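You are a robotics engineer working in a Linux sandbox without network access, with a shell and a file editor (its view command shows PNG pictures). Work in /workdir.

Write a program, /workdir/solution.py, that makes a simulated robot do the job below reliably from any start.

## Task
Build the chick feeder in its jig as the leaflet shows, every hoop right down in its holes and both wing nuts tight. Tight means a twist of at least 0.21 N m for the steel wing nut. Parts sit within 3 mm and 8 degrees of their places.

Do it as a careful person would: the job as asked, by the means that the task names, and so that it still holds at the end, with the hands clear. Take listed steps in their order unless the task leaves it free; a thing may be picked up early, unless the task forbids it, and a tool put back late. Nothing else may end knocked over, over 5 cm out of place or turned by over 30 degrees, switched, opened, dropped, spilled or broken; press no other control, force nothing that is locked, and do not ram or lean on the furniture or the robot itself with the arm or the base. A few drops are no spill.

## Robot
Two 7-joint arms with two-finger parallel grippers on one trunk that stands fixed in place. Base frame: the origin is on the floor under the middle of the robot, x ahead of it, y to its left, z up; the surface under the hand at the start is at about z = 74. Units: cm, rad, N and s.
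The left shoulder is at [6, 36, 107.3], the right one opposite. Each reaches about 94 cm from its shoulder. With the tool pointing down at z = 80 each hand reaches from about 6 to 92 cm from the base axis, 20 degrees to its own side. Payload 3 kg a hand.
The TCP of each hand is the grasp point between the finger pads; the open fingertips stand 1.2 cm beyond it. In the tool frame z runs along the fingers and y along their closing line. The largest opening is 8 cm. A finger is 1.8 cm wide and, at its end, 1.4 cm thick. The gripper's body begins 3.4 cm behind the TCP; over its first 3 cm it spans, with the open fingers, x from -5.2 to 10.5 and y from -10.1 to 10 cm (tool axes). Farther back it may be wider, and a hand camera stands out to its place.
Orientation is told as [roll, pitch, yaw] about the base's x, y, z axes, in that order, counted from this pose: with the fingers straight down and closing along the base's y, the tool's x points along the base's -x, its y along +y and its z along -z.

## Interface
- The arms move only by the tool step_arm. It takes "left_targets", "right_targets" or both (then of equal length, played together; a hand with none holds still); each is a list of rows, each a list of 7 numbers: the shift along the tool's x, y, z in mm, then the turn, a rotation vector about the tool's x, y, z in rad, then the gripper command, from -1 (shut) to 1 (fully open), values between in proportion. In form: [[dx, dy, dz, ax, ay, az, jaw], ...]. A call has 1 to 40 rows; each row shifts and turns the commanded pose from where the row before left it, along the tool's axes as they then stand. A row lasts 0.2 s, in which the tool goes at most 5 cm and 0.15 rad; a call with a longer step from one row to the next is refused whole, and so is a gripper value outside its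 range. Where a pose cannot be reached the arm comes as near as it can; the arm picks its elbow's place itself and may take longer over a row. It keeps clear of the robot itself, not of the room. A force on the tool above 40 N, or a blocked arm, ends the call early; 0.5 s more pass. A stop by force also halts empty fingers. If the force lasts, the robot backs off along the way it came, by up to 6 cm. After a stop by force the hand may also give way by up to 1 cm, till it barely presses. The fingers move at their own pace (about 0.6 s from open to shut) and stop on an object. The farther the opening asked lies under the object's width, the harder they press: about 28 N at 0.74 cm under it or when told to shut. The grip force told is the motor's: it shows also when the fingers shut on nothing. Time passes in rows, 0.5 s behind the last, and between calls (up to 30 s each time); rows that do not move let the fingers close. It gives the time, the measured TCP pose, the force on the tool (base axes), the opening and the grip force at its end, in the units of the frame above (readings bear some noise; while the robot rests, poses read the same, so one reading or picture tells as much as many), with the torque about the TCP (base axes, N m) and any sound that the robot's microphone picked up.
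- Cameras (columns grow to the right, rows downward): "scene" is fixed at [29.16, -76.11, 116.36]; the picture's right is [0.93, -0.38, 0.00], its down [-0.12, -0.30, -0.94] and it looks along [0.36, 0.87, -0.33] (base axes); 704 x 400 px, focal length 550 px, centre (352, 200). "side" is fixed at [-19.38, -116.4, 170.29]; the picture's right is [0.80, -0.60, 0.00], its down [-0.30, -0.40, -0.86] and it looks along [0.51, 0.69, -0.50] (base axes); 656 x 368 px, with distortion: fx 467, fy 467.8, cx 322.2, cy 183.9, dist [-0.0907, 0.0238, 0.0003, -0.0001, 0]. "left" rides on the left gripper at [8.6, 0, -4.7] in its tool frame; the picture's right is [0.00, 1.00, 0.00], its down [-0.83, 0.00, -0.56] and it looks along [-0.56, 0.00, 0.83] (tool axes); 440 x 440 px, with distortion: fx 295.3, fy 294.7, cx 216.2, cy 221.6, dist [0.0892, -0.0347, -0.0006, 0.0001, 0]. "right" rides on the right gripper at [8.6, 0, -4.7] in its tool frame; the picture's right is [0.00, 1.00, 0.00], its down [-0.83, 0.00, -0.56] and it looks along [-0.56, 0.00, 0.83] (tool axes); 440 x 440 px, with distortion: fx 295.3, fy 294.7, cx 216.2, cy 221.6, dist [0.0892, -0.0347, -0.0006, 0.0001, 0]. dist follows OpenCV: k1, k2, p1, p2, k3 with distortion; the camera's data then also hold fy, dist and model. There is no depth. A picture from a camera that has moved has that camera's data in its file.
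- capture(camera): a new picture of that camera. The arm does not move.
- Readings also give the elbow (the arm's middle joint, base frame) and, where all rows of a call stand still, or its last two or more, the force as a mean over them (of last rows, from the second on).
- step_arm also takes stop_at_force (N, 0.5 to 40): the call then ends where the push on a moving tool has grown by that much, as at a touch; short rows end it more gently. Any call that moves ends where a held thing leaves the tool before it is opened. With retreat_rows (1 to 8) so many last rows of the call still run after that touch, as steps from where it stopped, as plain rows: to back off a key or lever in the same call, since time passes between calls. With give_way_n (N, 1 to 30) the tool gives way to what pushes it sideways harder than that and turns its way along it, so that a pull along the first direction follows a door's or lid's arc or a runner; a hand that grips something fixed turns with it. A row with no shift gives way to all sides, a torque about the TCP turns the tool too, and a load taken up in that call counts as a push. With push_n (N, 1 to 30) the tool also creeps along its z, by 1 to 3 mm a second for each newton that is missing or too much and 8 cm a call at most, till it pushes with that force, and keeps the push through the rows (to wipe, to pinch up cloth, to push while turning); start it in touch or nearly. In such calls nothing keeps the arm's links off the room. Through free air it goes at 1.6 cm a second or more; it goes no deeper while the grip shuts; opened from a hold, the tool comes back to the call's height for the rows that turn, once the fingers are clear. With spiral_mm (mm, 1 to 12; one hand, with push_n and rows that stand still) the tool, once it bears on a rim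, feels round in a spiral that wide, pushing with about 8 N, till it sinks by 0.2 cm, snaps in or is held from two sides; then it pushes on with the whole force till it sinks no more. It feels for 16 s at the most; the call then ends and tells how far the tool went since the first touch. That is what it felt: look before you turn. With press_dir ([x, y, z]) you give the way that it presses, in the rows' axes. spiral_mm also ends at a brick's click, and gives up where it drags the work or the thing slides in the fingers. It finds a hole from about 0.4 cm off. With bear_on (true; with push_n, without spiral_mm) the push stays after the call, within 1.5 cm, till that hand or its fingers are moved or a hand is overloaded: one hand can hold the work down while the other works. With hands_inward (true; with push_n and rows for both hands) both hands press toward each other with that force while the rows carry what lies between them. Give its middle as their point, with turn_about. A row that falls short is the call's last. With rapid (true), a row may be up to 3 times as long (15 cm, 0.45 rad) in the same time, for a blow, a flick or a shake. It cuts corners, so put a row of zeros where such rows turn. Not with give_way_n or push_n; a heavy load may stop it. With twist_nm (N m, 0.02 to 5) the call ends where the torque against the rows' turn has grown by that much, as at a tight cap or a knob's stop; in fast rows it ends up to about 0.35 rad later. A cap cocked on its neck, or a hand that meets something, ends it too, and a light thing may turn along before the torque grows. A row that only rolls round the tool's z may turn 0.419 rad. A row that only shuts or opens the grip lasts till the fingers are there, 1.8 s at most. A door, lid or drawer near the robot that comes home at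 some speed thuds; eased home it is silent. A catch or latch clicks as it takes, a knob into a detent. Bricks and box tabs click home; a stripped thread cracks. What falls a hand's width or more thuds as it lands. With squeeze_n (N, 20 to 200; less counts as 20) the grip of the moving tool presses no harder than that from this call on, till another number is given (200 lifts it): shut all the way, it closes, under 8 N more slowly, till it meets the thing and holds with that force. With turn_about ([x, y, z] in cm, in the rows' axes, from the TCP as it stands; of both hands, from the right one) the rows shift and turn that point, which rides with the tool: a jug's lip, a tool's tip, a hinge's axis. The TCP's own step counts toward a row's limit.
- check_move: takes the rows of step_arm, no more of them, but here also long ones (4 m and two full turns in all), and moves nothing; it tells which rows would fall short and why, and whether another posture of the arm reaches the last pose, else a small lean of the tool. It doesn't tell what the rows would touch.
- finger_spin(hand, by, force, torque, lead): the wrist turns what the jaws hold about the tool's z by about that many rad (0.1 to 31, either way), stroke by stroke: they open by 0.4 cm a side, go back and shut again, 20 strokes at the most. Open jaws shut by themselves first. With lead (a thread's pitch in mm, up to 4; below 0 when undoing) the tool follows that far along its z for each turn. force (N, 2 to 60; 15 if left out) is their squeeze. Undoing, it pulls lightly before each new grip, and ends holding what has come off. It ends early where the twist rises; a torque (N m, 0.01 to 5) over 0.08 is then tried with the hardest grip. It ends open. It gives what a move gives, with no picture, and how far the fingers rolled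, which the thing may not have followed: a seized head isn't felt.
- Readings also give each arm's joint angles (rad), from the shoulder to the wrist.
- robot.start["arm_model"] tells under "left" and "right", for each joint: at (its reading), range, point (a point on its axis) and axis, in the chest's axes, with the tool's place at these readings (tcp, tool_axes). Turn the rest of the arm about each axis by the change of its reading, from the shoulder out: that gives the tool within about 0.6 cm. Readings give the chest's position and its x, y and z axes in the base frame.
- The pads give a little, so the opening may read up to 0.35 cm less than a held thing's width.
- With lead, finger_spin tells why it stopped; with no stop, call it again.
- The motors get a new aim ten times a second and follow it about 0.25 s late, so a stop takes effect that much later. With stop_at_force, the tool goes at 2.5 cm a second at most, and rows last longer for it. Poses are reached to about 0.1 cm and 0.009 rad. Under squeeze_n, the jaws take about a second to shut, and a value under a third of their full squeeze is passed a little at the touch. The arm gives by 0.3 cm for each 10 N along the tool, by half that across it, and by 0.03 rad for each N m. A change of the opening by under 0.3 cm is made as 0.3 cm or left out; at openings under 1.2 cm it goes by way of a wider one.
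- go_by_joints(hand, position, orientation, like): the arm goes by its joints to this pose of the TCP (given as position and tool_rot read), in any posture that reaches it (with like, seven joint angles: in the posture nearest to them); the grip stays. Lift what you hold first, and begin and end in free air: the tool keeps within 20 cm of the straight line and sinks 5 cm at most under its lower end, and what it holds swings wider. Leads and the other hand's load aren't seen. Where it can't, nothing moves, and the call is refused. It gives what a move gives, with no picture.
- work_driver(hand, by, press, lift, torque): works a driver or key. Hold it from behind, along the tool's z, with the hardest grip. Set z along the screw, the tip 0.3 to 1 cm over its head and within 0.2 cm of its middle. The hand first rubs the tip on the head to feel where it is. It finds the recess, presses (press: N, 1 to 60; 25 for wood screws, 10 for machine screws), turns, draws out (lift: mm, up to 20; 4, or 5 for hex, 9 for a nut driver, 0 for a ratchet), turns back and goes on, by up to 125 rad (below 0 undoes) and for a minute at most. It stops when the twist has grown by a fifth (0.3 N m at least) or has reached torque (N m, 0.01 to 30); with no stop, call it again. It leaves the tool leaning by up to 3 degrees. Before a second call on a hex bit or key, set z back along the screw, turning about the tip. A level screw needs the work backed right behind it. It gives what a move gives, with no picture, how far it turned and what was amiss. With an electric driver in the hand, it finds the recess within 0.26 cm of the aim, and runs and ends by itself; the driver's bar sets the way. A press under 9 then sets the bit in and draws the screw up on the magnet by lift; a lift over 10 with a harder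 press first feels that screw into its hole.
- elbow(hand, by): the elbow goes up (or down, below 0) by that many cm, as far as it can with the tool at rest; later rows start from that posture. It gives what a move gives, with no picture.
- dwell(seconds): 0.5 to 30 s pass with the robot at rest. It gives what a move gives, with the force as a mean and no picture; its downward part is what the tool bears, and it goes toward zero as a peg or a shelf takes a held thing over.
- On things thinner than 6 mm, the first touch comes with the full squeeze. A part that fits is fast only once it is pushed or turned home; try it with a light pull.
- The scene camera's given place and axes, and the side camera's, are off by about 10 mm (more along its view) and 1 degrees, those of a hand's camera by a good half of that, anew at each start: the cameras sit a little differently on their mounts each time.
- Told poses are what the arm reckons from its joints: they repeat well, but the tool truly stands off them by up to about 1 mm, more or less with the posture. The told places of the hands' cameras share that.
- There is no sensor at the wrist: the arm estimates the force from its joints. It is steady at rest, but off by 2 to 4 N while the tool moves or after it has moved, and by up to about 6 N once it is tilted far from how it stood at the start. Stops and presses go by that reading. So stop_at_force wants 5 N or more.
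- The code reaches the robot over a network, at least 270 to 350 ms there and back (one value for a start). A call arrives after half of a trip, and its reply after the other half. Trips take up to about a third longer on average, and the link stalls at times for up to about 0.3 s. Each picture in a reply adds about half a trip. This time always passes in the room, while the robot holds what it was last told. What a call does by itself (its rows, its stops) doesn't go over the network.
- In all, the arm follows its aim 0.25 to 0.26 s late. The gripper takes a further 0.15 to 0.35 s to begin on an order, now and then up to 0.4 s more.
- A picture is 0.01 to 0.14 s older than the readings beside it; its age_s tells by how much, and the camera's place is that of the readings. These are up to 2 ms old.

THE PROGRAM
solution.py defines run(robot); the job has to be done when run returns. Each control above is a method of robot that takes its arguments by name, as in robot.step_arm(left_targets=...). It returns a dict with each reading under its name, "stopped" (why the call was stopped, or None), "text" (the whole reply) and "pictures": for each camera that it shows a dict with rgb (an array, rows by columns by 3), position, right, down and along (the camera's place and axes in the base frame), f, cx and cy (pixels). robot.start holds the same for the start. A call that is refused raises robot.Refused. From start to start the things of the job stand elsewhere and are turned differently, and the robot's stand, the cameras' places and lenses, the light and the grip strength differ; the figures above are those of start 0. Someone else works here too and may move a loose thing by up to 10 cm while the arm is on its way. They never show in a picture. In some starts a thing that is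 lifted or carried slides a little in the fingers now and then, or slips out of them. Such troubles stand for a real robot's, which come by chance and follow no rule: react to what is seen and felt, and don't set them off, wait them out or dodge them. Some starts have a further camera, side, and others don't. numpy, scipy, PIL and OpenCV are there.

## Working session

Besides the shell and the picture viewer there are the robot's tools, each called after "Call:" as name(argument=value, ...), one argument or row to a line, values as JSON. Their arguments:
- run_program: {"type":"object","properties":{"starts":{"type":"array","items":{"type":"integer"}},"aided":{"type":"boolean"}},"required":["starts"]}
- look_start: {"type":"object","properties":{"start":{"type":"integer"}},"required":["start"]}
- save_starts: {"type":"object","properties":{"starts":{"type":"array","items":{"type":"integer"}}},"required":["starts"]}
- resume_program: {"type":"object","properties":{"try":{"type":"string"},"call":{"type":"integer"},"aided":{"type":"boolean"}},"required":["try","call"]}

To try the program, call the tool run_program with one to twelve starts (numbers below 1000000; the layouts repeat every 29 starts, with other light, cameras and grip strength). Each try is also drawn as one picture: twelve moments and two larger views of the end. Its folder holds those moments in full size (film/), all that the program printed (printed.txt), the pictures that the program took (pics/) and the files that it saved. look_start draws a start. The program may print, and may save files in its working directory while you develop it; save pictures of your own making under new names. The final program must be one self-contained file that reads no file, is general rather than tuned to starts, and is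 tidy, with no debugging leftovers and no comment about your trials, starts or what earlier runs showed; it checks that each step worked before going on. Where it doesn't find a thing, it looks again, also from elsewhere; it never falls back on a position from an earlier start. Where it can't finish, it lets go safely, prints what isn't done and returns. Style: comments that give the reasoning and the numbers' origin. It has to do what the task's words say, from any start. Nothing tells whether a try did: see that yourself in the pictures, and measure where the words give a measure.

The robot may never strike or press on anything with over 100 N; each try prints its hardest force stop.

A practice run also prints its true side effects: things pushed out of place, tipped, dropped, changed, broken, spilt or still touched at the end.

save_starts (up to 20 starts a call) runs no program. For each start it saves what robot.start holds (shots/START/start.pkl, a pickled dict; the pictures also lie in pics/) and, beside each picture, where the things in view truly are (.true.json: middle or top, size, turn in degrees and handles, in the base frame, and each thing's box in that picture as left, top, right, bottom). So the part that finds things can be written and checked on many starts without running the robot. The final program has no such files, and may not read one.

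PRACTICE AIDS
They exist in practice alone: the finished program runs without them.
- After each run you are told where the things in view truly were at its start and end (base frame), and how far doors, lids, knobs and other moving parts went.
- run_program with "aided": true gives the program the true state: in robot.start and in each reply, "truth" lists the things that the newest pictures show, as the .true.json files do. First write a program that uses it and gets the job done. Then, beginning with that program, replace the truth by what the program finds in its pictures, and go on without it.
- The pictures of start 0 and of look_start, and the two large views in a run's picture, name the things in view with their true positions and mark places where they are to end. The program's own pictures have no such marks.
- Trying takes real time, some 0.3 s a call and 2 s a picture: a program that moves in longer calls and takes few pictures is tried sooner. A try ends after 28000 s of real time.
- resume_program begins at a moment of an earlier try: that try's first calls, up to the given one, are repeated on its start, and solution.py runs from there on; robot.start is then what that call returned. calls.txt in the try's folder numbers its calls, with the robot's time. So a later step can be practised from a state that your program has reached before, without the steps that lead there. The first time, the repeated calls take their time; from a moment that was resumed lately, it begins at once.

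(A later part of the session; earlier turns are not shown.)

```bash
cd /workdir && diff -ru src_v11 src | head -700
```

```text
diff -ru src_v11/10_base.py src/10_base.py
--- src_v11/10_base.py	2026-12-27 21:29:37.384219529 +0000
+++ src/10_base.py	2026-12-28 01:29:50.774321902 +0000
@@ -9,7 +9,7 @@
 import copy
 import functools
 import itertools
-from dataclasses import dataclass
+from dataclasses import dataclass, replace
 
 import cv2
 import numpy as np
diff -ru src_v11/35_parts.py src/35_parts.py
--- src_v11/35_parts.py	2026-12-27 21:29:37.384305189 +0000
+++ src/35_parts.py	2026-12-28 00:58:57.315446986 +0000
@@ -53,11 +53,11 @@
 RACK_PLACES = [flat([(i - 3.5) * 3.2, 0, 6.2], 90) for i in range(8)]
 
 # Bracket: origin under its hole, x away from the upright.
-UPRIGHT, SLOT_BOTTOM, BRACKET_HEIGHT = -4.17, 10.9, 12.4
+UPRIGHT, FOOT_END, SLOT_BOTTOM, BRACKET_HEIGHT = -4.17, 1.83, 10.9, 12.4
 FORK = [[2, 0.2], [2, 11], [1.15, BRACKET_HEIGHT], [0.5, BRACKET_HEIGHT], [0.28, 11.9], [0.28, SLOT_BOTTOM]]
 BRACKET = Part(Outline(prism([[UPRIGHT - 0.1, k * y, z] for k in (1, -1) for y, z in FORK[::k]], 0.2 * X, ribs=False),
-                       cuboid([UPRIGHT - 0.1, -2, 0], [1.83, 2, 0.2]), ring(0.2 * Z, 0.35, lambda out: (Z, Z))),
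-               [([UPRIGHT - 0.1, -2, 0], [1.83, 2, 0.2]), ([UPRIGHT - 0.1, -2, 0], [UPRIGHT + 0.1, 2, SLOT_BOTTOM]),
+                       cuboid([UPRIGHT - 0.1, -2, 0], [FOOT_END, 2, 0.2]), ring(0.2 * Z, 0.35, lambda out: (Z, Z))),
+               [([UPRIGHT - 0.1, -2, 0], [FOOT_END, 2, 0.2]), ([UPRIGHT - 0.1, -2, 0], [UPRIGHT + 0.1, 2, SLOT_BOTTOM]),
                 ([UPRIGHT - 0.1, -1.5, SLOT_BOTTOM], [UPRIGHT + 0.1, -0.4, BRACKET_HEIGHT]),
                 ([UPRIGHT - 0.1, 0.4, SLOT_BOTTOM], [UPRIGHT + 0.1, 1.5, BRACKET_HEIGHT])])
 
@@ -90,7 +90,7 @@
 
 # Trough in its jig: origin in the middle at the rim's height, x along it to the robot's left.
 RIM = 5.35                               # above the bench
-FLOOR, END_PLATE, STUD_TOP = -3.68, -3.85, -2.15
+FLOOR, END_PLATE, RAIL, STUD_TOP = -3.68, -3.85, -3.15, -2.15
 GUIDE, STUD = 5.6, 16.55
 HOLE_PITCH, HOLE_SPAN, HOLE_DIAMETER = 2.8, 6.9, 0.45
 HOLES = np.array([[(i - 3.5) * HOLE_PITCH, side * HOLE_SPAN / 2, 0] for i in range(8) for side in (-1, 1)])
@@ -104,7 +104,7 @@
                       edge([STUD, 0, -3.5], [STUD, 0, -2.3], radius=0.3, spacing=0.05),
                       *(ring(hole, 0.24, lambda out: (Z, Z), 8) for hole in HOLES[::2]))
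 TROUGH_BOXES = [([-12.1, 2.85, FLOOR], [12.1, 4.1, 0]), ([12.04, -4.1, FLOOR], [12.17, 4.1, 0]),
-                ([-20.6, 5.1, -RIM], [20.6, 6.6, -3.15]), ([19.1, -6.6, -RIM], [20.6, 6.6, -3.15]),
+                ([-20.6, 5.1, -RIM], [20.6, 6.6, RAIL]), ([19.1, -6.6, -RIM], [20.6, 6.6, RAIL]),
                 ([0, -6.6, -RIM], [20.6, 6.6, -4.0])]
 TROUGH = Part(Outline(TROUGH_HALF, TROUGH_HALF.placed(flat([0, 0, 0], 180))),
               TROUGH_BOXES + [([-x1, -y1, z0], [-x0, -y0, z1]) for (x0, y0, z0), (x1, y1, z1) in TROUGH_BOXES])
diff -ru src_v11/50_bench.py src/50_bench.py
--- src_v11/50_bench.py	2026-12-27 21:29:37.384321199 +0000
+++ src/50_bench.py	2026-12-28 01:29:50.775137812 +0000
@@ -66,6 +66,9 @@
 
         If the arm gets stuck, it backs out, rises, sends the other one off, takes its usual posture and tries again.
         """
+        jaw = hand.jaw
+        if jaw > hand.opening + 0.5 and self.room(hand, [hand.aim], jaw, self.cloud()) < 0:
+            hand.jaw = hand.opening      # the jaws open only once they are out of this narrow place
         if polite:
             self.make_way(hand, goal)
             if hand.twisted and not hand.held:
@@ -79,6 +82,8 @@
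             path = self.route(hand, goal)
             stopped = hand.follow(path)
             if not stopped or norm(hand.pose.p - goal.p) < within:
+                if hand.jaw != jaw:
+                    hand.grip(jaw)
                 return
             note(f"STUCK {hand.side} {stopped[:30]} at {hand.pose.p} for {goal.p} {hand.joints} {hand.reply['text'][-300:]}")
             hand.retrace(path)
diff -ru src_v11/57_lost.py src/57_lost.py
--- src_v11/57_lost.py	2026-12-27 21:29:37.384406509 +0000
+++ src/57_lost.py	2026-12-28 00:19:56.699677588 +0000
@@ -85,7 +85,7 @@
 
 # For each kind, straight edges of which at least one shows however it lies; those that its symmetry repeats are left out.
 SPINES = {"partition": [[[-2.7, 0, 0], [2.7, 0, 0]], [[2.7, 0, 0], [2.7, 0, -PARTITION_HEIGHT]]],
-          "bracket": [[[UPRIGHT, y, 0], end] for y in (-2, 2) for end in ([UPRIGHT, y, 11], [1.83, y, 0])],
+          "bracket": [[[UPRIGHT, y, 0], end] for y in (-2, 2) for end in ([UPRIGHT, y, 11], [FOOT_END, y, 0])],
           "bar": [[[-12, BAR_HALF, BAR_HALF], [12, BAR_HALF, BAR_HALF]]]}
 
 
diff -ru src_v11/60_handle.py src/60_handle.py
--- src_v11/60_handle.py	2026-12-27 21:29:37.384355839 +0000
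+++ src/60_handle.py	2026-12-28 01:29:50.776586223 +0000
@@ -41,6 +41,7 @@
     grounded: bool = False               # so low that the fingertips have to touch the bench
     level_view: bool = False             # seen from the side alone while held, so only its height can be measured
     search: tuple = ALL_AROUND
+    short: float = 0.0                   # how far over its seat it is let go
 
 
 NUT_PITCH = -25                          # at the studs: the box on the hand's back then clears the bracket
@@ -126,11 +127,13 @@
     return best
 
 
-def plan_seating(bench, things, seats, hands=None):
+def plan_seating(bench, things, seats, hands=None, handling=None):
     """The easiest (hand, thing, hold, seat) that takes one of some things to one of some seats on the trough, or None."""
-    choice = plan(bench, things, HANDLING[things[0].name], [(0, bench.trough.pose @ seat) for seat in seats], hands)
+    handling = handling or HANDLING[things[0].name]
+    trough = bench.trough.pose.shifted(handling.short * Z)
+    choice = plan(bench, things, handling, [(0, trough @ seat) for seat in seats], hands)
     note(f"plan {things[0].name} {choice and (choice[1].side, round(choice[0], 1), np.round(choice[2].pose.p, 1))}")
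-    return choice and (*choice[1:4], bench.trough.pose.inv() @ choice[4])
+    return choice and (*choice[1:4], trough.inv() @ choice[4])
 
 
 def on_feeder(bench, place):
@@ -337,10 +340,16 @@
     return sorted((spot for spot in spots if spot[0] < np.inf), key=lambda spot: spot[0])
 
 
+def bracket_spots(bench, bracket, hands, suits):
+    """Pairs (cost, pose) that suit, at which a bracket can stand and one of some hands can take it again."""
+    rest = Pose(1.22 * X)
+    spots = free_spots(bench, bracket, rest, HANDLING["bracket"], hands)
+    return [(cost, spot @ rest) for cost, spot in spots if suits(spot @ rest)]
+
+
 def move_bracket(bench, bracket, hands, suits):
-    """Stands a bracket at some pose that suits, where one of some hands can take it again.  False if it cannot."""
-    handling, rest = HANDLING["bracket"], Pose(1.22 * X)
-    targets = [(cost, spot @ rest) for cost, spot in free_spots(bench, bracket, rest, handling, hands) if suits(spot @ rest)]
+    """Stands a bracket at one of those.  False if it cannot."""
+    handling, targets = HANDLING["bracket"], bracket_spots(bench, bracket, hands, suits)
     choice = plan(bench, [bracket], handling, targets)
     if choice:
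         note(f"move bracket {bracket.pose.p} -> {choice[4].p}")
@@ -503,11 +512,11 @@
 
 def insert(bench, hand, seat, handling):
     """Puts the held thing into its seat on the trough, lets go and leaves upward."""
-    thing = hand.held
+    thing, goal = hand.held, seat.shifted(handling.short * Z)
     for _ in range(3):
-        bench.travel(hand, hand.trough @ seat.shifted((handling.entry + 0.4) * Z + seat.R @ handling.lead) @ hand.hold.inv())
+        bench.travel(hand, hand.trough @ goal.shifted((handling.entry + 0.4) * Z + seat.R @ handling.lead) @ hand.hold.inv())
         watcher = watch_from(bench, hand, thing, seat) if handling.watched else None
-        if feel_in(bench, hand, seat, handling, watcher):
+        if feel_in(bench, hand, goal, handling, watcher):
             return leave_in(hand, seat, handling)
         if hand.twisted:
             bench.park(hand)
diff -ru src_v11/70_nuts.py src/70_nuts.py
--- src_v11/70_nuts.py	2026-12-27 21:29:37.384390589 +0000
+++ src/70_nuts.py	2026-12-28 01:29:50.775937813 +0000
@@ -23,18 +23,33 @@
 LAST_WAYS = ANY_WAY + list(itertools.product(range(0, 360, 15), (-30, 48), (0, -0.4, 0.4)))
 
 
-def off_the_bench(rest, ways, opening=4.2):
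-    """How to take a resting nut in some ways (yaw, pitch, aside): midway between the points that the pads will meet."""
+def off_the_bench(rest, ways, opening=4.2, over=0.0):
+    """How to take a resting nut in some ways (yaw, pitch, aside): midway between the points that the pads will meet.
+
+    over: how much higher the fingertips stay.  Only their lowest corners then meet the nut, on top of its body.
+    """
     points, upright, found = rest(NUT.outline.points), rest.R[2, 2] > 0.7, []
+    points = points[points[:, 2] > 1.3 * over - 0.01]
     for yaw, pitch, aside in ways:
         along = points @ heading(yaw + 90)
         ends = [np.average(points, axis=0, weights=np.exp(k * along / 0.08)) for k in (-1, 1)]
         askew = abs((ends[1] - ends[0]) @ heading(yaw))
         middle = (ends[0] + ends[1]) / 2 + aside * heading(yaw)
-        height = pad_height(pitch) + 0.3 * upright
+        if over:
+            middle -= down(yaw, pitch) @ [-0.9 * np.sign(pitch), 0, 0.9]
+        height = pad_height(pitch) + max(0.3 * upright, over)
         if np.ptp(along) < opening - 0.6:
             found.append(grip_at(at_height(middle, height), yaw, pitch, 2 * askew + 10 * aside ** 2, rest))
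-    return Handling(found, opening, (1.0 if len(ways) > 1 else 2.5, 3.3), grounded=not upright)
+    return Handling(found, opening, (0.7 if over else 1.0 if len(ways) > 1 else 2.5, 3.3), grounded=not upright and not over)
+
+
+def plan_beside_studs(bench, nut, handling, targets):
+    """(choice, handling, targets) with no stud in the jaws' way: by one they would lift the trough out of its jig."""
+    studs = nut.pose.inv()(bench.trough.pose([[x, 0, STUD_TOP - down_by] for x in (STUD, -STUD) for down_by in (0, 0.6, 1.2)]))
+    low, high, _ = hand_boxes(handling.opening)
+    swept = (high[:1] * [-1, -1, 0] + low[:1] * Z), high[:1]
+    handling = replace(handling, grips=[grip for grip in handling.grips if box_gaps(grip[1](studs), *swept)[0] > 0.4])
+    return plan(bench, [nut], handling, targets), handling, targets
 
 
 def fit_nut(bench, nut, views, level):
@@ -82,6 +97,33 @@
             and any(t.name == "bracket" and norm(t.pose.p - stud) < 1.5 for t in bench.things))
 
 
+def tip_off(bench, nut):
+    """Takes off the bracket on whose foot a nut has fallen, and lets that slide onto the bench.  False if it cannot."""
+    bracket = min((t for t in bench.things if t.name == "bracket"), key=lambda t: norm(t.pose.p - nut.middle))
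+    fastened = any(t.name == "nut" and t.seat is not None and norm(t.pose.p - bracket.pose.p) < 2 for t in bench.things)
+    along, across, _ = bracket.pose.inv()(nut.middle)
+    if fastened or not UPRIGHT < along < FOOT_END or abs(across) > 2.3:
+        return False
+    # The foot's outer edge, 1 cm over the bench, is the hinge; the hand rolls by 46 degrees at the most.
+    handling, level = HANDLING["bracket"], Pose([-FOOT_END, 0, 1])
+    tipped = level.turned(Y, 45, 1 * Z)
+    targets = [(cost, spot @ tipped) for cost, spot in free_spots(bench, bracket, tipped, handling, bench.hands)]
+    choice = plan(bench, [bracket], handling, targets)
+    if choice is None:
+        return False
+    _, hand, _, hold, target = choice
+    spot = target @ tipped.inv()
+    note(f"tip off {hand.side} {choice[0]:.1f} at {np.round(spot.p)} {spot.yaw:.0f}")
+    pick(bench, hand, bracket, hold, handling)
+    bracket.seat, nut.pose = None, spot.shifted(2 * spot.R[:, 0]) @ LYING
+    hand.move(hand.aim.shifted(bracket.pose.R @ handling.lead), 0.6)
+    bench.travel(hand, spot @ level.shifted(3 * Z) @ hand.hold.inv())
+    hand.follow([spot @ level.turned(Y, angle, 1 * Z) @ hand.hold.inv() for angle in range(0, 46, 5)], stop_at_force=10)
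+    hand.move(hand.aim.shifted(6 * Z), 0.6)
+    set_down(bench, hand, hold, bracket_spots(bench, bracket, [hand], lambda pose: norm(pose.p - spot.p) > 12), handling.opening)
+    return True
+
+
 def stand_up(bench, nut, hand):
     """Moves and turns a nut until it stands upright where a hand can take it.  Returns False if it is hemmed in."""
     to_stud = STANDING, HANDLING["nut"], [hand]
@@ -100,18 +142,17 @@
                 handling = off_the_bench(rest, [(90, take, 0)])
                 release = raised(resting(turn(X, take - leave) @ rest.R), handling.grips[0][1], handling.opening)
                 targets = [(cost + (leave - 56) / 3, spot @ release) for cost, spot in spots]
-                choices.append((plan(bench, [nut], handling, targets), handling, targets))
+                choices.append(plan_beside_studs(bench, nut, handling, targets))
         choices = [choice for choice in choices if choice[0] and choice[0][0] < 15]
         if not choices:
             # It is only moved for now, to where there is room for the next step.
             targets = [(cost, spot @ rest) for cost, spot in free_spots(bench, nut, *(to_stud if upright else to_turn))]
-            for ways, opening in ((ANY_WAY, 4.2), (LAST_WAYS, 3.7), (LAST_WAYS, 2.8)):
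-                handling = off_the_bench(rest, ways, opening)
-                choices = [(plan(bench, [nut], handling, targets), handling, targets)]
+            for way in ((ANY_WAY, 4.2), (LAST_WAYS, 3.7), (LAST_WAYS, 2.8), (LAST_WAYS, 3.0, RAIL - END_PLATE)):
+                choices = [plan_beside_studs(bench, nut, off_the_bench(rest, *way), targets)]
                 if choices[0][0]:
                     break
             else:
-                if make_room(bench, nut):
+                if tip_off(bench, nut) or make_room(bench, nut):
                     continue
                 return False
         best = min(choices, key=lambda choice: choice[0][0])
@@ -258,6 +299,8 @@
     nut = min(loose(bench, "nut"), key=lambda nut: (norm(nut.pose.p - hand.trough(seats[0].p)) > 7, nut.pose.R[2, 2] < 0.7,
                                                     ease(bench, nut.pose, handling, [hand], bench.cloud())))
     upright = stand_up(bench, nut, hand)
+    for empty in empty_seats(bench, "bracket"):   # it has had to come off for the nut's sake
+        build_in(bench, "bracket", empty)
     if on_stud(bench, nut, hand):
         nut.seat = seats[0]
     else:
diff -ru src_v11/75_recover.py src/75_recover.py
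--- src_v11/75_recover.py	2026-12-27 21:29:37.384431209 +0000
+++ src/75_recover.py	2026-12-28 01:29:50.776847083 +0000
@@ -101,6 +101,35 @@
     relocate(bench, choice, handling, targets)
 
 
+# A partition that lies flat is pinched by its side edges, with the pads' lowest corners 5 mm from its top.  From -25 to 65
+# degrees the hand's pitch then brings it upright; 1.4 cm over its seat, well into the guides, the fingers just clear the rim.
+BY_EDGES = Handling([grip_at(-0.5 * Z - down(90, 65) @ [0.9, 0, 0.9], 90, 65)], 6.6, (5.0, 5.6), -FLOOR - 1.4, True,
+                    grounded=True, short=1.4)
+FLAT = resting_on(PARTITION, turn(X, 90))
+BY_ANY_EDGES = Handling([grip_at(aside * heading(yaw) + (pad_height(pitch) - 0.07) * Z, yaw, pitch, abs(aside), FLAT)
+                         for yaw, pitch, aside in itertools.product(range(0, 360, 90), (0, 15, -15), (0, 1.3, -1.3))],
+                        6.4, (4.4, 5.6), grounded=True)
+
+
+def plan_pinch(bench, partition, seats):
+    """As plan_seating(), for a partition that lies flat.  If need be, that is first moved to where there is room."""
+    if partition.pose.R[2, 1] < 0:       # its two faces are alike, and so are its top and bottom
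+        partition.pose = partition.pose @ flat([0, 0, 0], 180)
+    for again in (False, True):
+        if again:
+            targets = [(cost, spot @ FLAT) for cost, spot in free_spots(bench, partition, FLAT, BY_EDGES, bench.hands)
+                       if plan_seating(bench, [Thing("partition", PARTITION, spot @ FLAT)], seats, handling=BY_EDGES)]
+            choice = plan(bench, [partition], BY_ANY_EDGES, targets)
+            if choice:
+                relocate(bench, choice, BY_ANY_EDGES, targets)
+        for _ in range(2):
+            partition.pose = partition.pose @ Pose([0, 0, -PARTITION_HEIGHT], turn(Y, 180))
+            choice = plan_seating(bench, [partition], seats, handling=BY_EDGES)
+            if choice:
+                return choice
+    return None
+
+
 def sightings(bench, thing, last, likely):
     """Poses in which a fallen thing may show from afar: the best few near its last place, then clear ones farther off."""
     # A bracket may bounce some 30 cm.  Up to 14 cm off the pictures' middle its merit is over 0.65, a wrong one's under 0.6.
diff -ru src_v11/90_run.py src/90_run.py
--- src_v11/90_run.py	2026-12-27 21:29:37.384376339 +0000
+++ src/90_run.py	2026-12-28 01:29:50.777170294 +0000
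@@ -25,6 +25,8 @@
     if choice is None and (kind == "bar" and draw_out(bench, things[0]) or make_room(bench, things[0])
                            or kind == "bracket" and hand_over(bench, things[0], seats[0])):
         choice = plan_seating(bench, things, seats)
+    if choice is None and kind == "partition":
+        handling, choice = BY_EDGES, plan_pinch(bench, things[0], seats)
     if choice is None:
         raise Mishap(things[0], "is out of the hands' reach")
     hand, thing, hold, seat = choice
```

```bash
cd /workdir && cat src/10_base.py src/30_hand.py src/50_bench.py
```

```text
"""Builds the chick feeder in its jig, in the leaflet's order: two partitions,
eight hoops, two fork brackets, two wing nuts, the spinner bar.

Everything is found with the hand cameras, which are first calibrated on the
trough's hole pattern.  Lengths are in cm and angles in degrees unless noted.
The parts' sizes were measured in rectified close-ups; the hand's come from the
robot's description and from pictures of it.
"""
import copy
import functools
import itertools
from dataclasses import dataclass, replace

import cv2
import numpy as np
from scipy.optimize import least_squares
from scipy.spatial import cKDTree
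from scipy.spatial.transform import Rotation

X, Y, Z = np.eye(3)
TOOL_DOWN = np.diag([-1.0, 1.0, -1.0])   # the tool's axes at roll = pitch = yaw = 0
CAMERA_AT = np.array([8.6, 0.0, -4.7])   # the hand camera, in the tool frame
CAMERA_ALONG = np.array([-0.5635, 0.0, 0.8261])
SHOULDER = {"left": np.array([6.0, 36.0, 107.3]), "right": np.array([6.0, -36.0, 107.3])}
PARKING = np.array([40.0, 42.0])         # where the left hand waits; the right one opposite
BENCH = 74.0                             # as told; the trough's measured height refines it
FINGERTIP = 1.2                          # beyond the TCP


class Trouble(Exception):
    """A step did not work and cannot be mended."""


class Mishap(Exception):
    """Something went wrong with a thing in a way that another try may mend."""

    def __init__(self, thing, what):
        super().__init__(f"the {thing.name} {what}")
        self.thing = thing


# ------------------------------------------------------------------ geometry

def turn(axis, degrees):
    return Rotation.from_rotvec(np.radians(degrees) * np.asarray(axis, float)).as_matrix()


def down(yaw=0.0, pitch=0.0, roll=0.0):
    """Tool axes for fingers down.  A positive pitch lifts the camera's side."""
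    return turn(Z, yaw) @ turn(Y, pitch) @ turn(X, roll) @ TOOL_DOWN


def heading(degrees):
    return turn(Z, degrees) @ X


def bearing(v):
    return float(np.degrees(np.arctan2(v[1], v[0])))


def wrap(degrees, period=360.0):
    return (degrees + period / 2) % period - period / 2


def norm(v):
    return np.linalg.norm(v, axis=-1)


def unit(v):
    return v / norm(v)[..., None]


def at_height(p, z):
    return np.array([p[0], p[1], z], float)


def want(value, enough, weight=1.0):
    """A cost that is nothing where a margin is enough and rises ever faster below."""
    return weight * max(enough - value, 0) ** 2


def angle_between(a, b):
    return np.degrees(Rotation.from_matrix(a.T @ b).magnitude())


class Pose:
    """A rigid frame: origin p and axes R (as columns)."""

    def __init__(self, p, R=np.eye(3)):
        self.p, self.R = np.array(p, float), np.array(R, float)

    def __call__(self, points):
        return np.asarray(points, float) @ self.R.T + self.p

    def __matmul__(self, other):
        return Pose(self(other.p), self.R @ other.R)

    def inv(self):
        return Pose(-self.R.T @ self.p, self.R.T)

    def shifted(self, d):
        return Pose(self.p + d, self.R)

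    def turned(self, axis, degrees, about):
        R = turn(axis, degrees)
        return Pose(about + R @ (self.p - about), R @ self.R)

    def nudged(self, v):
        """Shifted by v[:3] and turned by the rotation vector v[3:] (rad), in its own axes."""
        return self @ Pose(v[:3], Rotation.from_rotvec(v[3:6]).as_matrix())

    @property
    def yaw(self):
        return bearing(self.R[:, 0])


def flat(p, yaw):
    return Pose(p, turn(Z, yaw))


# ------------------------------------------------------------------ the arms

class Hand:
    """One arm.  Rows continue from the commanded pose, so that is tracked as `aim`."""

    def __init__(self, robot, side):
        self.robot, self.side = robot, side
        self.sign = 1 if side == "left" else -1
        self.mount = np.zeros(6)         # the camera's true place in its told frame
        self.trough = None               # as this arm reckons; the arms differ by up to 1 mm
        self.hues = None                 # of steel and of the bench, in this camera's colour cast
        self.read(robot.start)
        self.aim, self.jaw = self.pose, 8.0
        self.held, self.hold = None, None   # a thing, and its pose in the tool frame

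    def read(self, reply):
        self.reply = reply
        rotation = Rotation.from_euler("xyz", reply[self.side + "_tool_rot"]).as_matrix()
        self.pose = Pose(reply[self.side + "_position"], rotation @ TOOL_DOWN)
        self.joints = np.array(reply[self.side + "_joint angles"])
        self.force = np.array(reply[self.side + "_ft_force"])
        self.moment = np.array(reply[self.side + "_moment"])
        self.opening = reply[self.side + "_opening"]

    def rows(self, path, start):
        rows = []
        for pose in path:
            step = start.inv() @ pose
            rows.append([*map(float, step.p * 10), *map(float, Rotation.from_matrix(step.R).as_rotvec()),
                         float(np.clip(self.jaw / 4 - 1, -1, 1))])
            start = pose
        return rows

    def follow(self, path, **options):
        """Plays a list of poses, one a row.  Returns why it was stopped, or None."""
        for first in range(0, len(path), 40):
            part, start = path[first:first + 40], self.aim
            self.read(self.robot.step_arm(**{self.side + "_targets": self.rows(part, start)}, **options))
            self.aim = part[-1]
            if self.held and self.jaw == 0 and (self.opening < 0.04 or "left the tool" in (self.reply["stopped"] or "")):
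                thing, self.held, self.aim = self.held, None, self.pose
                thing.pose = self.pose @ self.hold
                raise Mishap(thing, "slipped out of the jaws")
            if self.reply["stopped"]:
                self.aim = self.pose
                return self.reply["stopped"]
            if norm(self.pose.p - self.aim.p) > 1.0:
                self.aim = self.pose
                return "out of reach"
            if not options and norm(start.p - self.aim.p) > 0.15:
                # The commanded pose creeps, and each move scatters by 0.3 mm: so trust each reading in part.
                off = self.aim.inv() @ self.pose
                self.aim = self.aim.nudged(0.4 * np.r_[off.p, Rotation.from_matrix(off.R).as_rotvec()])
        return None

    def can_follow(self, path):
        """Whether the arm would keep to a path.  With the tool leaning far, that depends on the way it takes."""
        stride = len(path) // 40 + 1
        rows = self.rows(path[(len(path) - 1) % stride::stride], self.aim)
        return "fall short" not in self.robot.check_move(**{self.side + "_targets": rows})["text"]

    def retrace(self, path):
        """Back along a path that has run the wrist into its stops (2.86 and -0.58 rad): that may be the only way left."""
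        reached = np.argmin([norm(pose.p - self.pose.p) + angle_between(pose.R, self.pose.R) / 5 for pose in path])
        back = path[:reached][::-1]
        if back and (abs(self.joints[4]) > 2.7 or self.joints[5] < -0.5):
            self.follow(self.line(back[0]) + back[1:])

    def line(self, goal, step=4.0, start=None, twist=8.0):
        """Poses along the straight way to a goal; a row may go 5 cm and 8.6 degrees."""
        start = start or self.aim
        spin = Rotation.from_matrix(start.R.T @ goal.R).as_rotvec()
        n = max(1, int(np.ceil(max(norm(goal.p - start.p) / step, np.degrees(norm(spin)) / twist) - 1e-6)))
        return [Pose(start.p + (goal.p - start.p) * i / n, start.R @ Rotation.from_rotvec(spin * i / n).as_matrix())
                for i in range(1, n + 1)]

    def move(self, goal, step=4.0, **options):
        return self.follow(self.line(goal, step), **options)

    def swing(self, goal, start=None):
        """Like line(), but turning about the vertical the way that the wrist's range allows."""
        start = start or self.aim
        (yaw0, lean0), (yaw1, lean1) = self.split(start), self.split(goal)
        tilt = Rotation.from_matrix(lean0.T @ lean1).as_rotvec()
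        n = max(1, int(np.ceil(max(norm(goal.p - start.p) / 4, (abs(yaw1 - yaw0) + np.degrees(norm(tilt))) / 8))))
        return [Pose(start.p + (goal.p - start.p) * t,
                     turn(Z, yaw0 + (yaw1 - yaw0) * t) @ lean0 @ Rotation.from_rotvec(tilt * t).as_matrix())
                for t in np.arange(1, n + 1) / n]

    def split(self, pose):
        """A tool's yaw, unwrapped about the middle of the wrist's range, and the lean that is left."""
        yaw = bearing(pose.R[:, 1]) - 90
        middle = self.middle_yaw(pose.p)
        return middle + wrap(yaw - middle), turn(Z, -yaw) @ pose.R

    def middle_yaw(self, p):
        # The last joint's range is centred 45 degrees off the arm's own bearing.
        return bearing(p - SHOULDER[self.side]) - 45 * self.sign

    def wrist(self, pose):
        """From the arm's model: it lies 21 cm behind the TCP and 8.8 cm off the tool's axis, toward the shoulder."""
        return pose(8.8 * unit(pose.inv()(SHOULDER[self.side]) * [1, 1, 0]) - 21 * Z)

    def forearm_room(self, pose, cloud):
        """The room around the forearm's end, which bulges out by 12.5 cm to the left of the wrist and may dip by 20 degrees."""
        wrist, left = self.wrist(pose), heading(bearing(pose.p - SHOULDER[self.side]) + 90)
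        return min(norm(cloud - wrist).min(initial=99) - 6, norm(cloud - wrist - 8 * left).min(initial=99) - 7)

    def slack(self, pose):
        """How far the arm stays short of its full stretch or fold, and the wrist of its stops (a cm for 5 degrees)."""
        # From the arm's model: the wrist keeps 21.3 to 71.9 cm from the shoulder; the upper arm spans 32.7 cm,
        # the forearm 39.3 cm with its axis 12 degrees lower; and the hand can point 33 degrees above that axis.
        shoulder = SHOULDER[self.side]
        wrist = self.wrist(pose) - shoulder
        span, out = norm(wrist), heading(bearing(pose.p - shoulder))
        bend = np.arccos(np.clip((span ** 2 + 39.3 ** 2 - 32.7 ** 2) / (2 * 39.3 * span), -1, 1))
        raised = np.degrees(np.arctan2(pose.R[:, 2] @ out, -pose.R[2, 2]) - np.arctan2(wrist @ out, -wrist[2]) + bend) + 12
        beside = norm(pose(-14 * Z)[:2] - PARKING * [1, -self.sign]) - 29   # the other hand, when that is parked
        rolled = abs(self.split(pose)[0] - self.middle_yaw(pose.p))
        return min(71.9 - span, span - 21.3, (33 - raised) / 5, (160 - rolled) / 5, beside)

    def within_reach(self, pose):
        """A pose for looking, drawn toward the middle of the arm's range if need be: at full stretch the elbow may lock."""
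        way = at_height([50, 20 * self.sign], pose.p[2]) - pose.p
        drawn = (pose.shifted(share * way) for share in np.linspace(0, 1, 31))
        return next((near for near in drawn if self.slack(near) > 1.3), pose)

    @property
    def twisted(self):
        """With the wrist near the shoulder's axis, the first and third joints wind up against each other."""
        return abs(self.joints[2]) > 1.0

    @property
    def wound_up(self):
        """So near those joints' stops, at 2.86 rad, that the arm no longer follows its rows."""
        return np.abs(self.joints[[0, 2]]).max() > 2.7

    def untwist(self):
        """Back to the posture with the elbow straight up, if it is not near that; for free air only."""
        if abs(self.joints[2]) < 0.4:
            return
        like = [float(np.radians(bearing(self.pose.p - SHOULDER[self.side]))), -0.3, 0.0, 2.5, 0.0, 1.0, 0.0]
        try:
            self.read(self.robot.go_by_joints(hand=self.side, position=self.reply[self.side + "_position"],
                                              orientation=self.reply[self.side + "_tool_rot"], like=like))
        except self.robot.Refused as refusal:
            print(f"the {self.side} arm keeps its posture: {refusal}")
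        self.aim = self.pose

    def press(self, goal, force, step=0.1):
        """Goes slowly to a goal and stops at a touch.  At 0.5 cm/s the arm's lag adds some 6 N."""
        return self.follow(self.line(goal, step), stop_at_force=force)

    def grip(self, opening):
        self.jaw = opening
        return self.follow([self.aim])

    def settle(self, goal, back=Z):
        """Arrives within about 0.5 mm.  The arm ignores steps under 1 mm, so it comes in by 2.5 mm steps."""
        for _ in range(3):
            stopped = self.follow(self.line(goal.shifted(0.5 * back), 1.0) + [goal.shifted(0.25 * back), goal])
            if stopped or (norm(self.pose.p - goal.p) < 0.08 and angle_between(self.pose.R, goal.R) < 0.4):
                break
        return stopped

    def solids(self):
        return [(self.pose, low, high) for low, high, _ in zip(*hand_boxes(self.opening))]

    def look(self, at=None):
        """A picture from this hand's camera.  at: the other hand, if that is in it."""
        picture = self.robot.capture(camera=self.side)["pictures"][self.side]
        return View(picture, self.mount, self.opening, self.hues, (at or self).solids())


def viewpoint(target, distance, yaw=0.0, pitch=0.0):
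    """The tool pose from which the hand camera looks at a target."""
    R = down(yaw, pitch)
    return Pose(target - R @ (CAMERA_ALONG * distance + CAMERA_AT), R)



# ------------------------------------------- the bench, and moving about over it

class Thing:
    def __init__(self, name, part, pose):
        self.name, self.part, self.pose = name, part, pose
        self.holder = None               # the rack or block that it stands in
        self.seat = None                 # its pose on the trough, once it is built in

    @property
    def middle(self):
        return self.pose(self.part.centre)

    @property
    def top(self):
        return self.pose(self.part.cloud)[:, 2].max()


class Bench:
    """What stands where, and the two hands that work among it."""

    def __init__(self, robot):
        self.robot = robot
        self.left, self.right = self.hands = Hand(robot, "left"), Hand(robot, "right")
        self.things, self.height = [], BENCH

    def add(self, name, part, pose):
        self.things.append(Thing(name, part, pose))
        return self.things[-1]

    def other(self, hand):
        return self.left if hand is self.right else self.right

    def standing(self, without=()):
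        return [t for t in self.things if t.pose is not None and t not in without
                and all(t is not hand.held for hand in self.hands)]

    def cloud(self, without=()):
        return np.vstack([np.zeros((0, 3))] + [t.pose(t.part.cloud) for t in self.standing(without)])

    def blockers(self, without=()):
        """Boxes that hide what lies behind them."""
        return [box for t in self.standing(without) for box in t.part.solids(t.pose)]

    def room(self, hand, poses, opening, cloud, load=None):
        """The least room, beyond what it needs, around a hand and its load (part, hold) at some poses."""
        low, high, needed = hand_boxes(opening)
        corners, tall, least = box_corners(low, high), cloud[cloud[:, 2] > self.height + 5], 3.0
        for pose in poses:
            points = pose.inv()(cloud)
            near = (np.abs(points - [2, 0, -13]) < [14, 14, 18]).all(1)
            # The fingers work close to things on purpose, so a millimetre counts for more there;
            # and the bench's height is known so well that it only has to be cleared.
            least = min(least, ((box_gaps(points[near], low, high) - needed) * np.where(needed < 0.2, 4, 1)).min(),
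                        1 + (pose(corners)[..., 2].min(1) - self.height - needed).min() * 8, hand.forearm_room(pose, tall))
            if load:
                part, hold = load
                bounds = part.cloud.min(0)[None], part.cloud.max(0)[None]
                # A load may slide down by 2 cm in the jaws, so it wants three times the room.
                least = min(least, (box_gaps((pose @ hold).inv()(cloud), *bounds)[0] - 0.3) / 3,
                            (pose @ hold)(part.cloud)[:, 2].min() - self.height - 0.3)
        return least

    def travel(self, hand, goal, polite=True, within=0.0):
        """Takes a hand to a goal, or within some cm.

        If the arm gets stuck, it backs out, rises, sends the other one off, takes its usual posture and tries again.
        """
        jaw = hand.jaw
        if jaw > hand.opening + 0.5 and self.room(hand, [hand.aim], jaw, self.cloud()) < 0:
            hand.jaw = hand.opening      # the jaws open only once they are out of this narrow place
        if polite:
            self.make_way(hand, goal)
            if hand.twisted and not hand.held:
                self.park(hand)
        for again in (False, True):
            if again:
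                hand.move(Pose(at_height(hand.aim.p, max(hand.aim.p[2], self.height + 28)), hand.aim.R))
                if polite and not self.other(hand).held:
                    self.park(self.other(hand))
                hand.untwist()
            path = self.route(hand, goal)
            stopped = hand.follow(path)
            if not stopped or norm(hand.pose.p - goal.p) < within:
                if hand.jaw != jaw:
                    hand.grip(jaw)
                return
            note(f"STUCK {hand.side} {stopped[:30]} at {hand.pose.p} for {goal.p} {hand.joints} {hand.reply['text'][-300:]}")
            hand.retrace(path)
        raise Trouble(f"the {hand.side} arm is stuck: {stopped}")

    def can_travel(self, hand, goal):
        self.make_way(hand, goal)
        try:
            return hand.can_follow(self.route(hand, goal))
        except Trouble:
            return False

    def route(self, hand, goal):
        """Poses on a free way to a goal: up, across and down, no higher than it has to."""
        cloud, load = self.cloud(), hand.held and (hand.held.part, hand.hold)
        opening = max(hand.jaw, hand.opening)
        # Where the ends themselves are cramped, the way up and down need not be roomier than they are.
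        wanted = min(1.0, self.room(hand, [hand.aim, goal], opening, cloud, load) - 0.05)
        best = (-np.inf, None)
        for back, rise in itertools.product((0, 6, 14), (0, 3, 7, 12, 18)):
            level = max(hand.aim.p[2], goal.p[2]) + rise
            ends = [Pose(at_height(end.p, level) - back * X * (end.p[0] > 62), end.R) for end in (hand.aim, goal)]
            if back == rise == 0 and self.room(hand, hand.swing(goal), opening, cloud, load) > 2:
                ends = [hand.aim, goal]
            legs = hand.line(ends[0]), hand.swing(ends[1], ends[0]), hand.line(goal, start=ends[1])
            path = sum(legs, [])
            halves = [hand.line(b, 2.0, a) for a, b in zip([hand.aim] + path, path)]
            merit = min(self.room(hand, sum(halves, []), opening, cloud, load) - wanted, 0,
                        min(map(hand.slack, path)) - min(1.0, hand.slack(goal), hand.slack(hand.aim)) + 0.3)
            if norm(ends[1].p - ends[0].p) > 8:      # a long way across is taken fast, and less exactly
                merit -= 0.1 * want(self.room(hand, legs[1], opening, cloud, load), 1)
            if merit > best[0]:
                best = (merit, legs)
            if merit >= 0:
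                break
        if best[0] < -0.5 - max(wanted, 0):
            raise Trouble(f"there is no free way for the {hand.side} hand")
        # The arm lags a quarter of a second: a row's rest at each corner keeps it from cutting across.
        path, start = [], hand.aim
        for leg in best[1]:
            if norm(leg[-1].p - start.p) + angle_between(leg[-1].R, start.R) > 1e-3:
                path += path[-1:] + leg
            start = leg[-1]
        return path or [goal]

    def parking(self, hand):
        return Pose([*PARKING * [1, hand.sign], self.height + 30], down())

    def park(self, hand):
        if norm(hand.aim.p - self.parking(hand).p) > 1:
            self.travel(hand, self.parking(hand), polite=False)
        hand.untwist()

    def make_way(self, hand, goal):
        """Sends the other hand off if it is near this one's way."""
        other = self.other(hand)
        way = np.linspace(hand.aim.p, goal.p, 12)
        beyond = (way[:, 1].max() - other.aim.p[1]) if hand is self.right else (other.aim.p[1] - way[:, 1].min())
        if not other.held and (beyond > -8 or norm((way - other.aim.p)[:, :2]).min() < 24):
            self.park(other)
```

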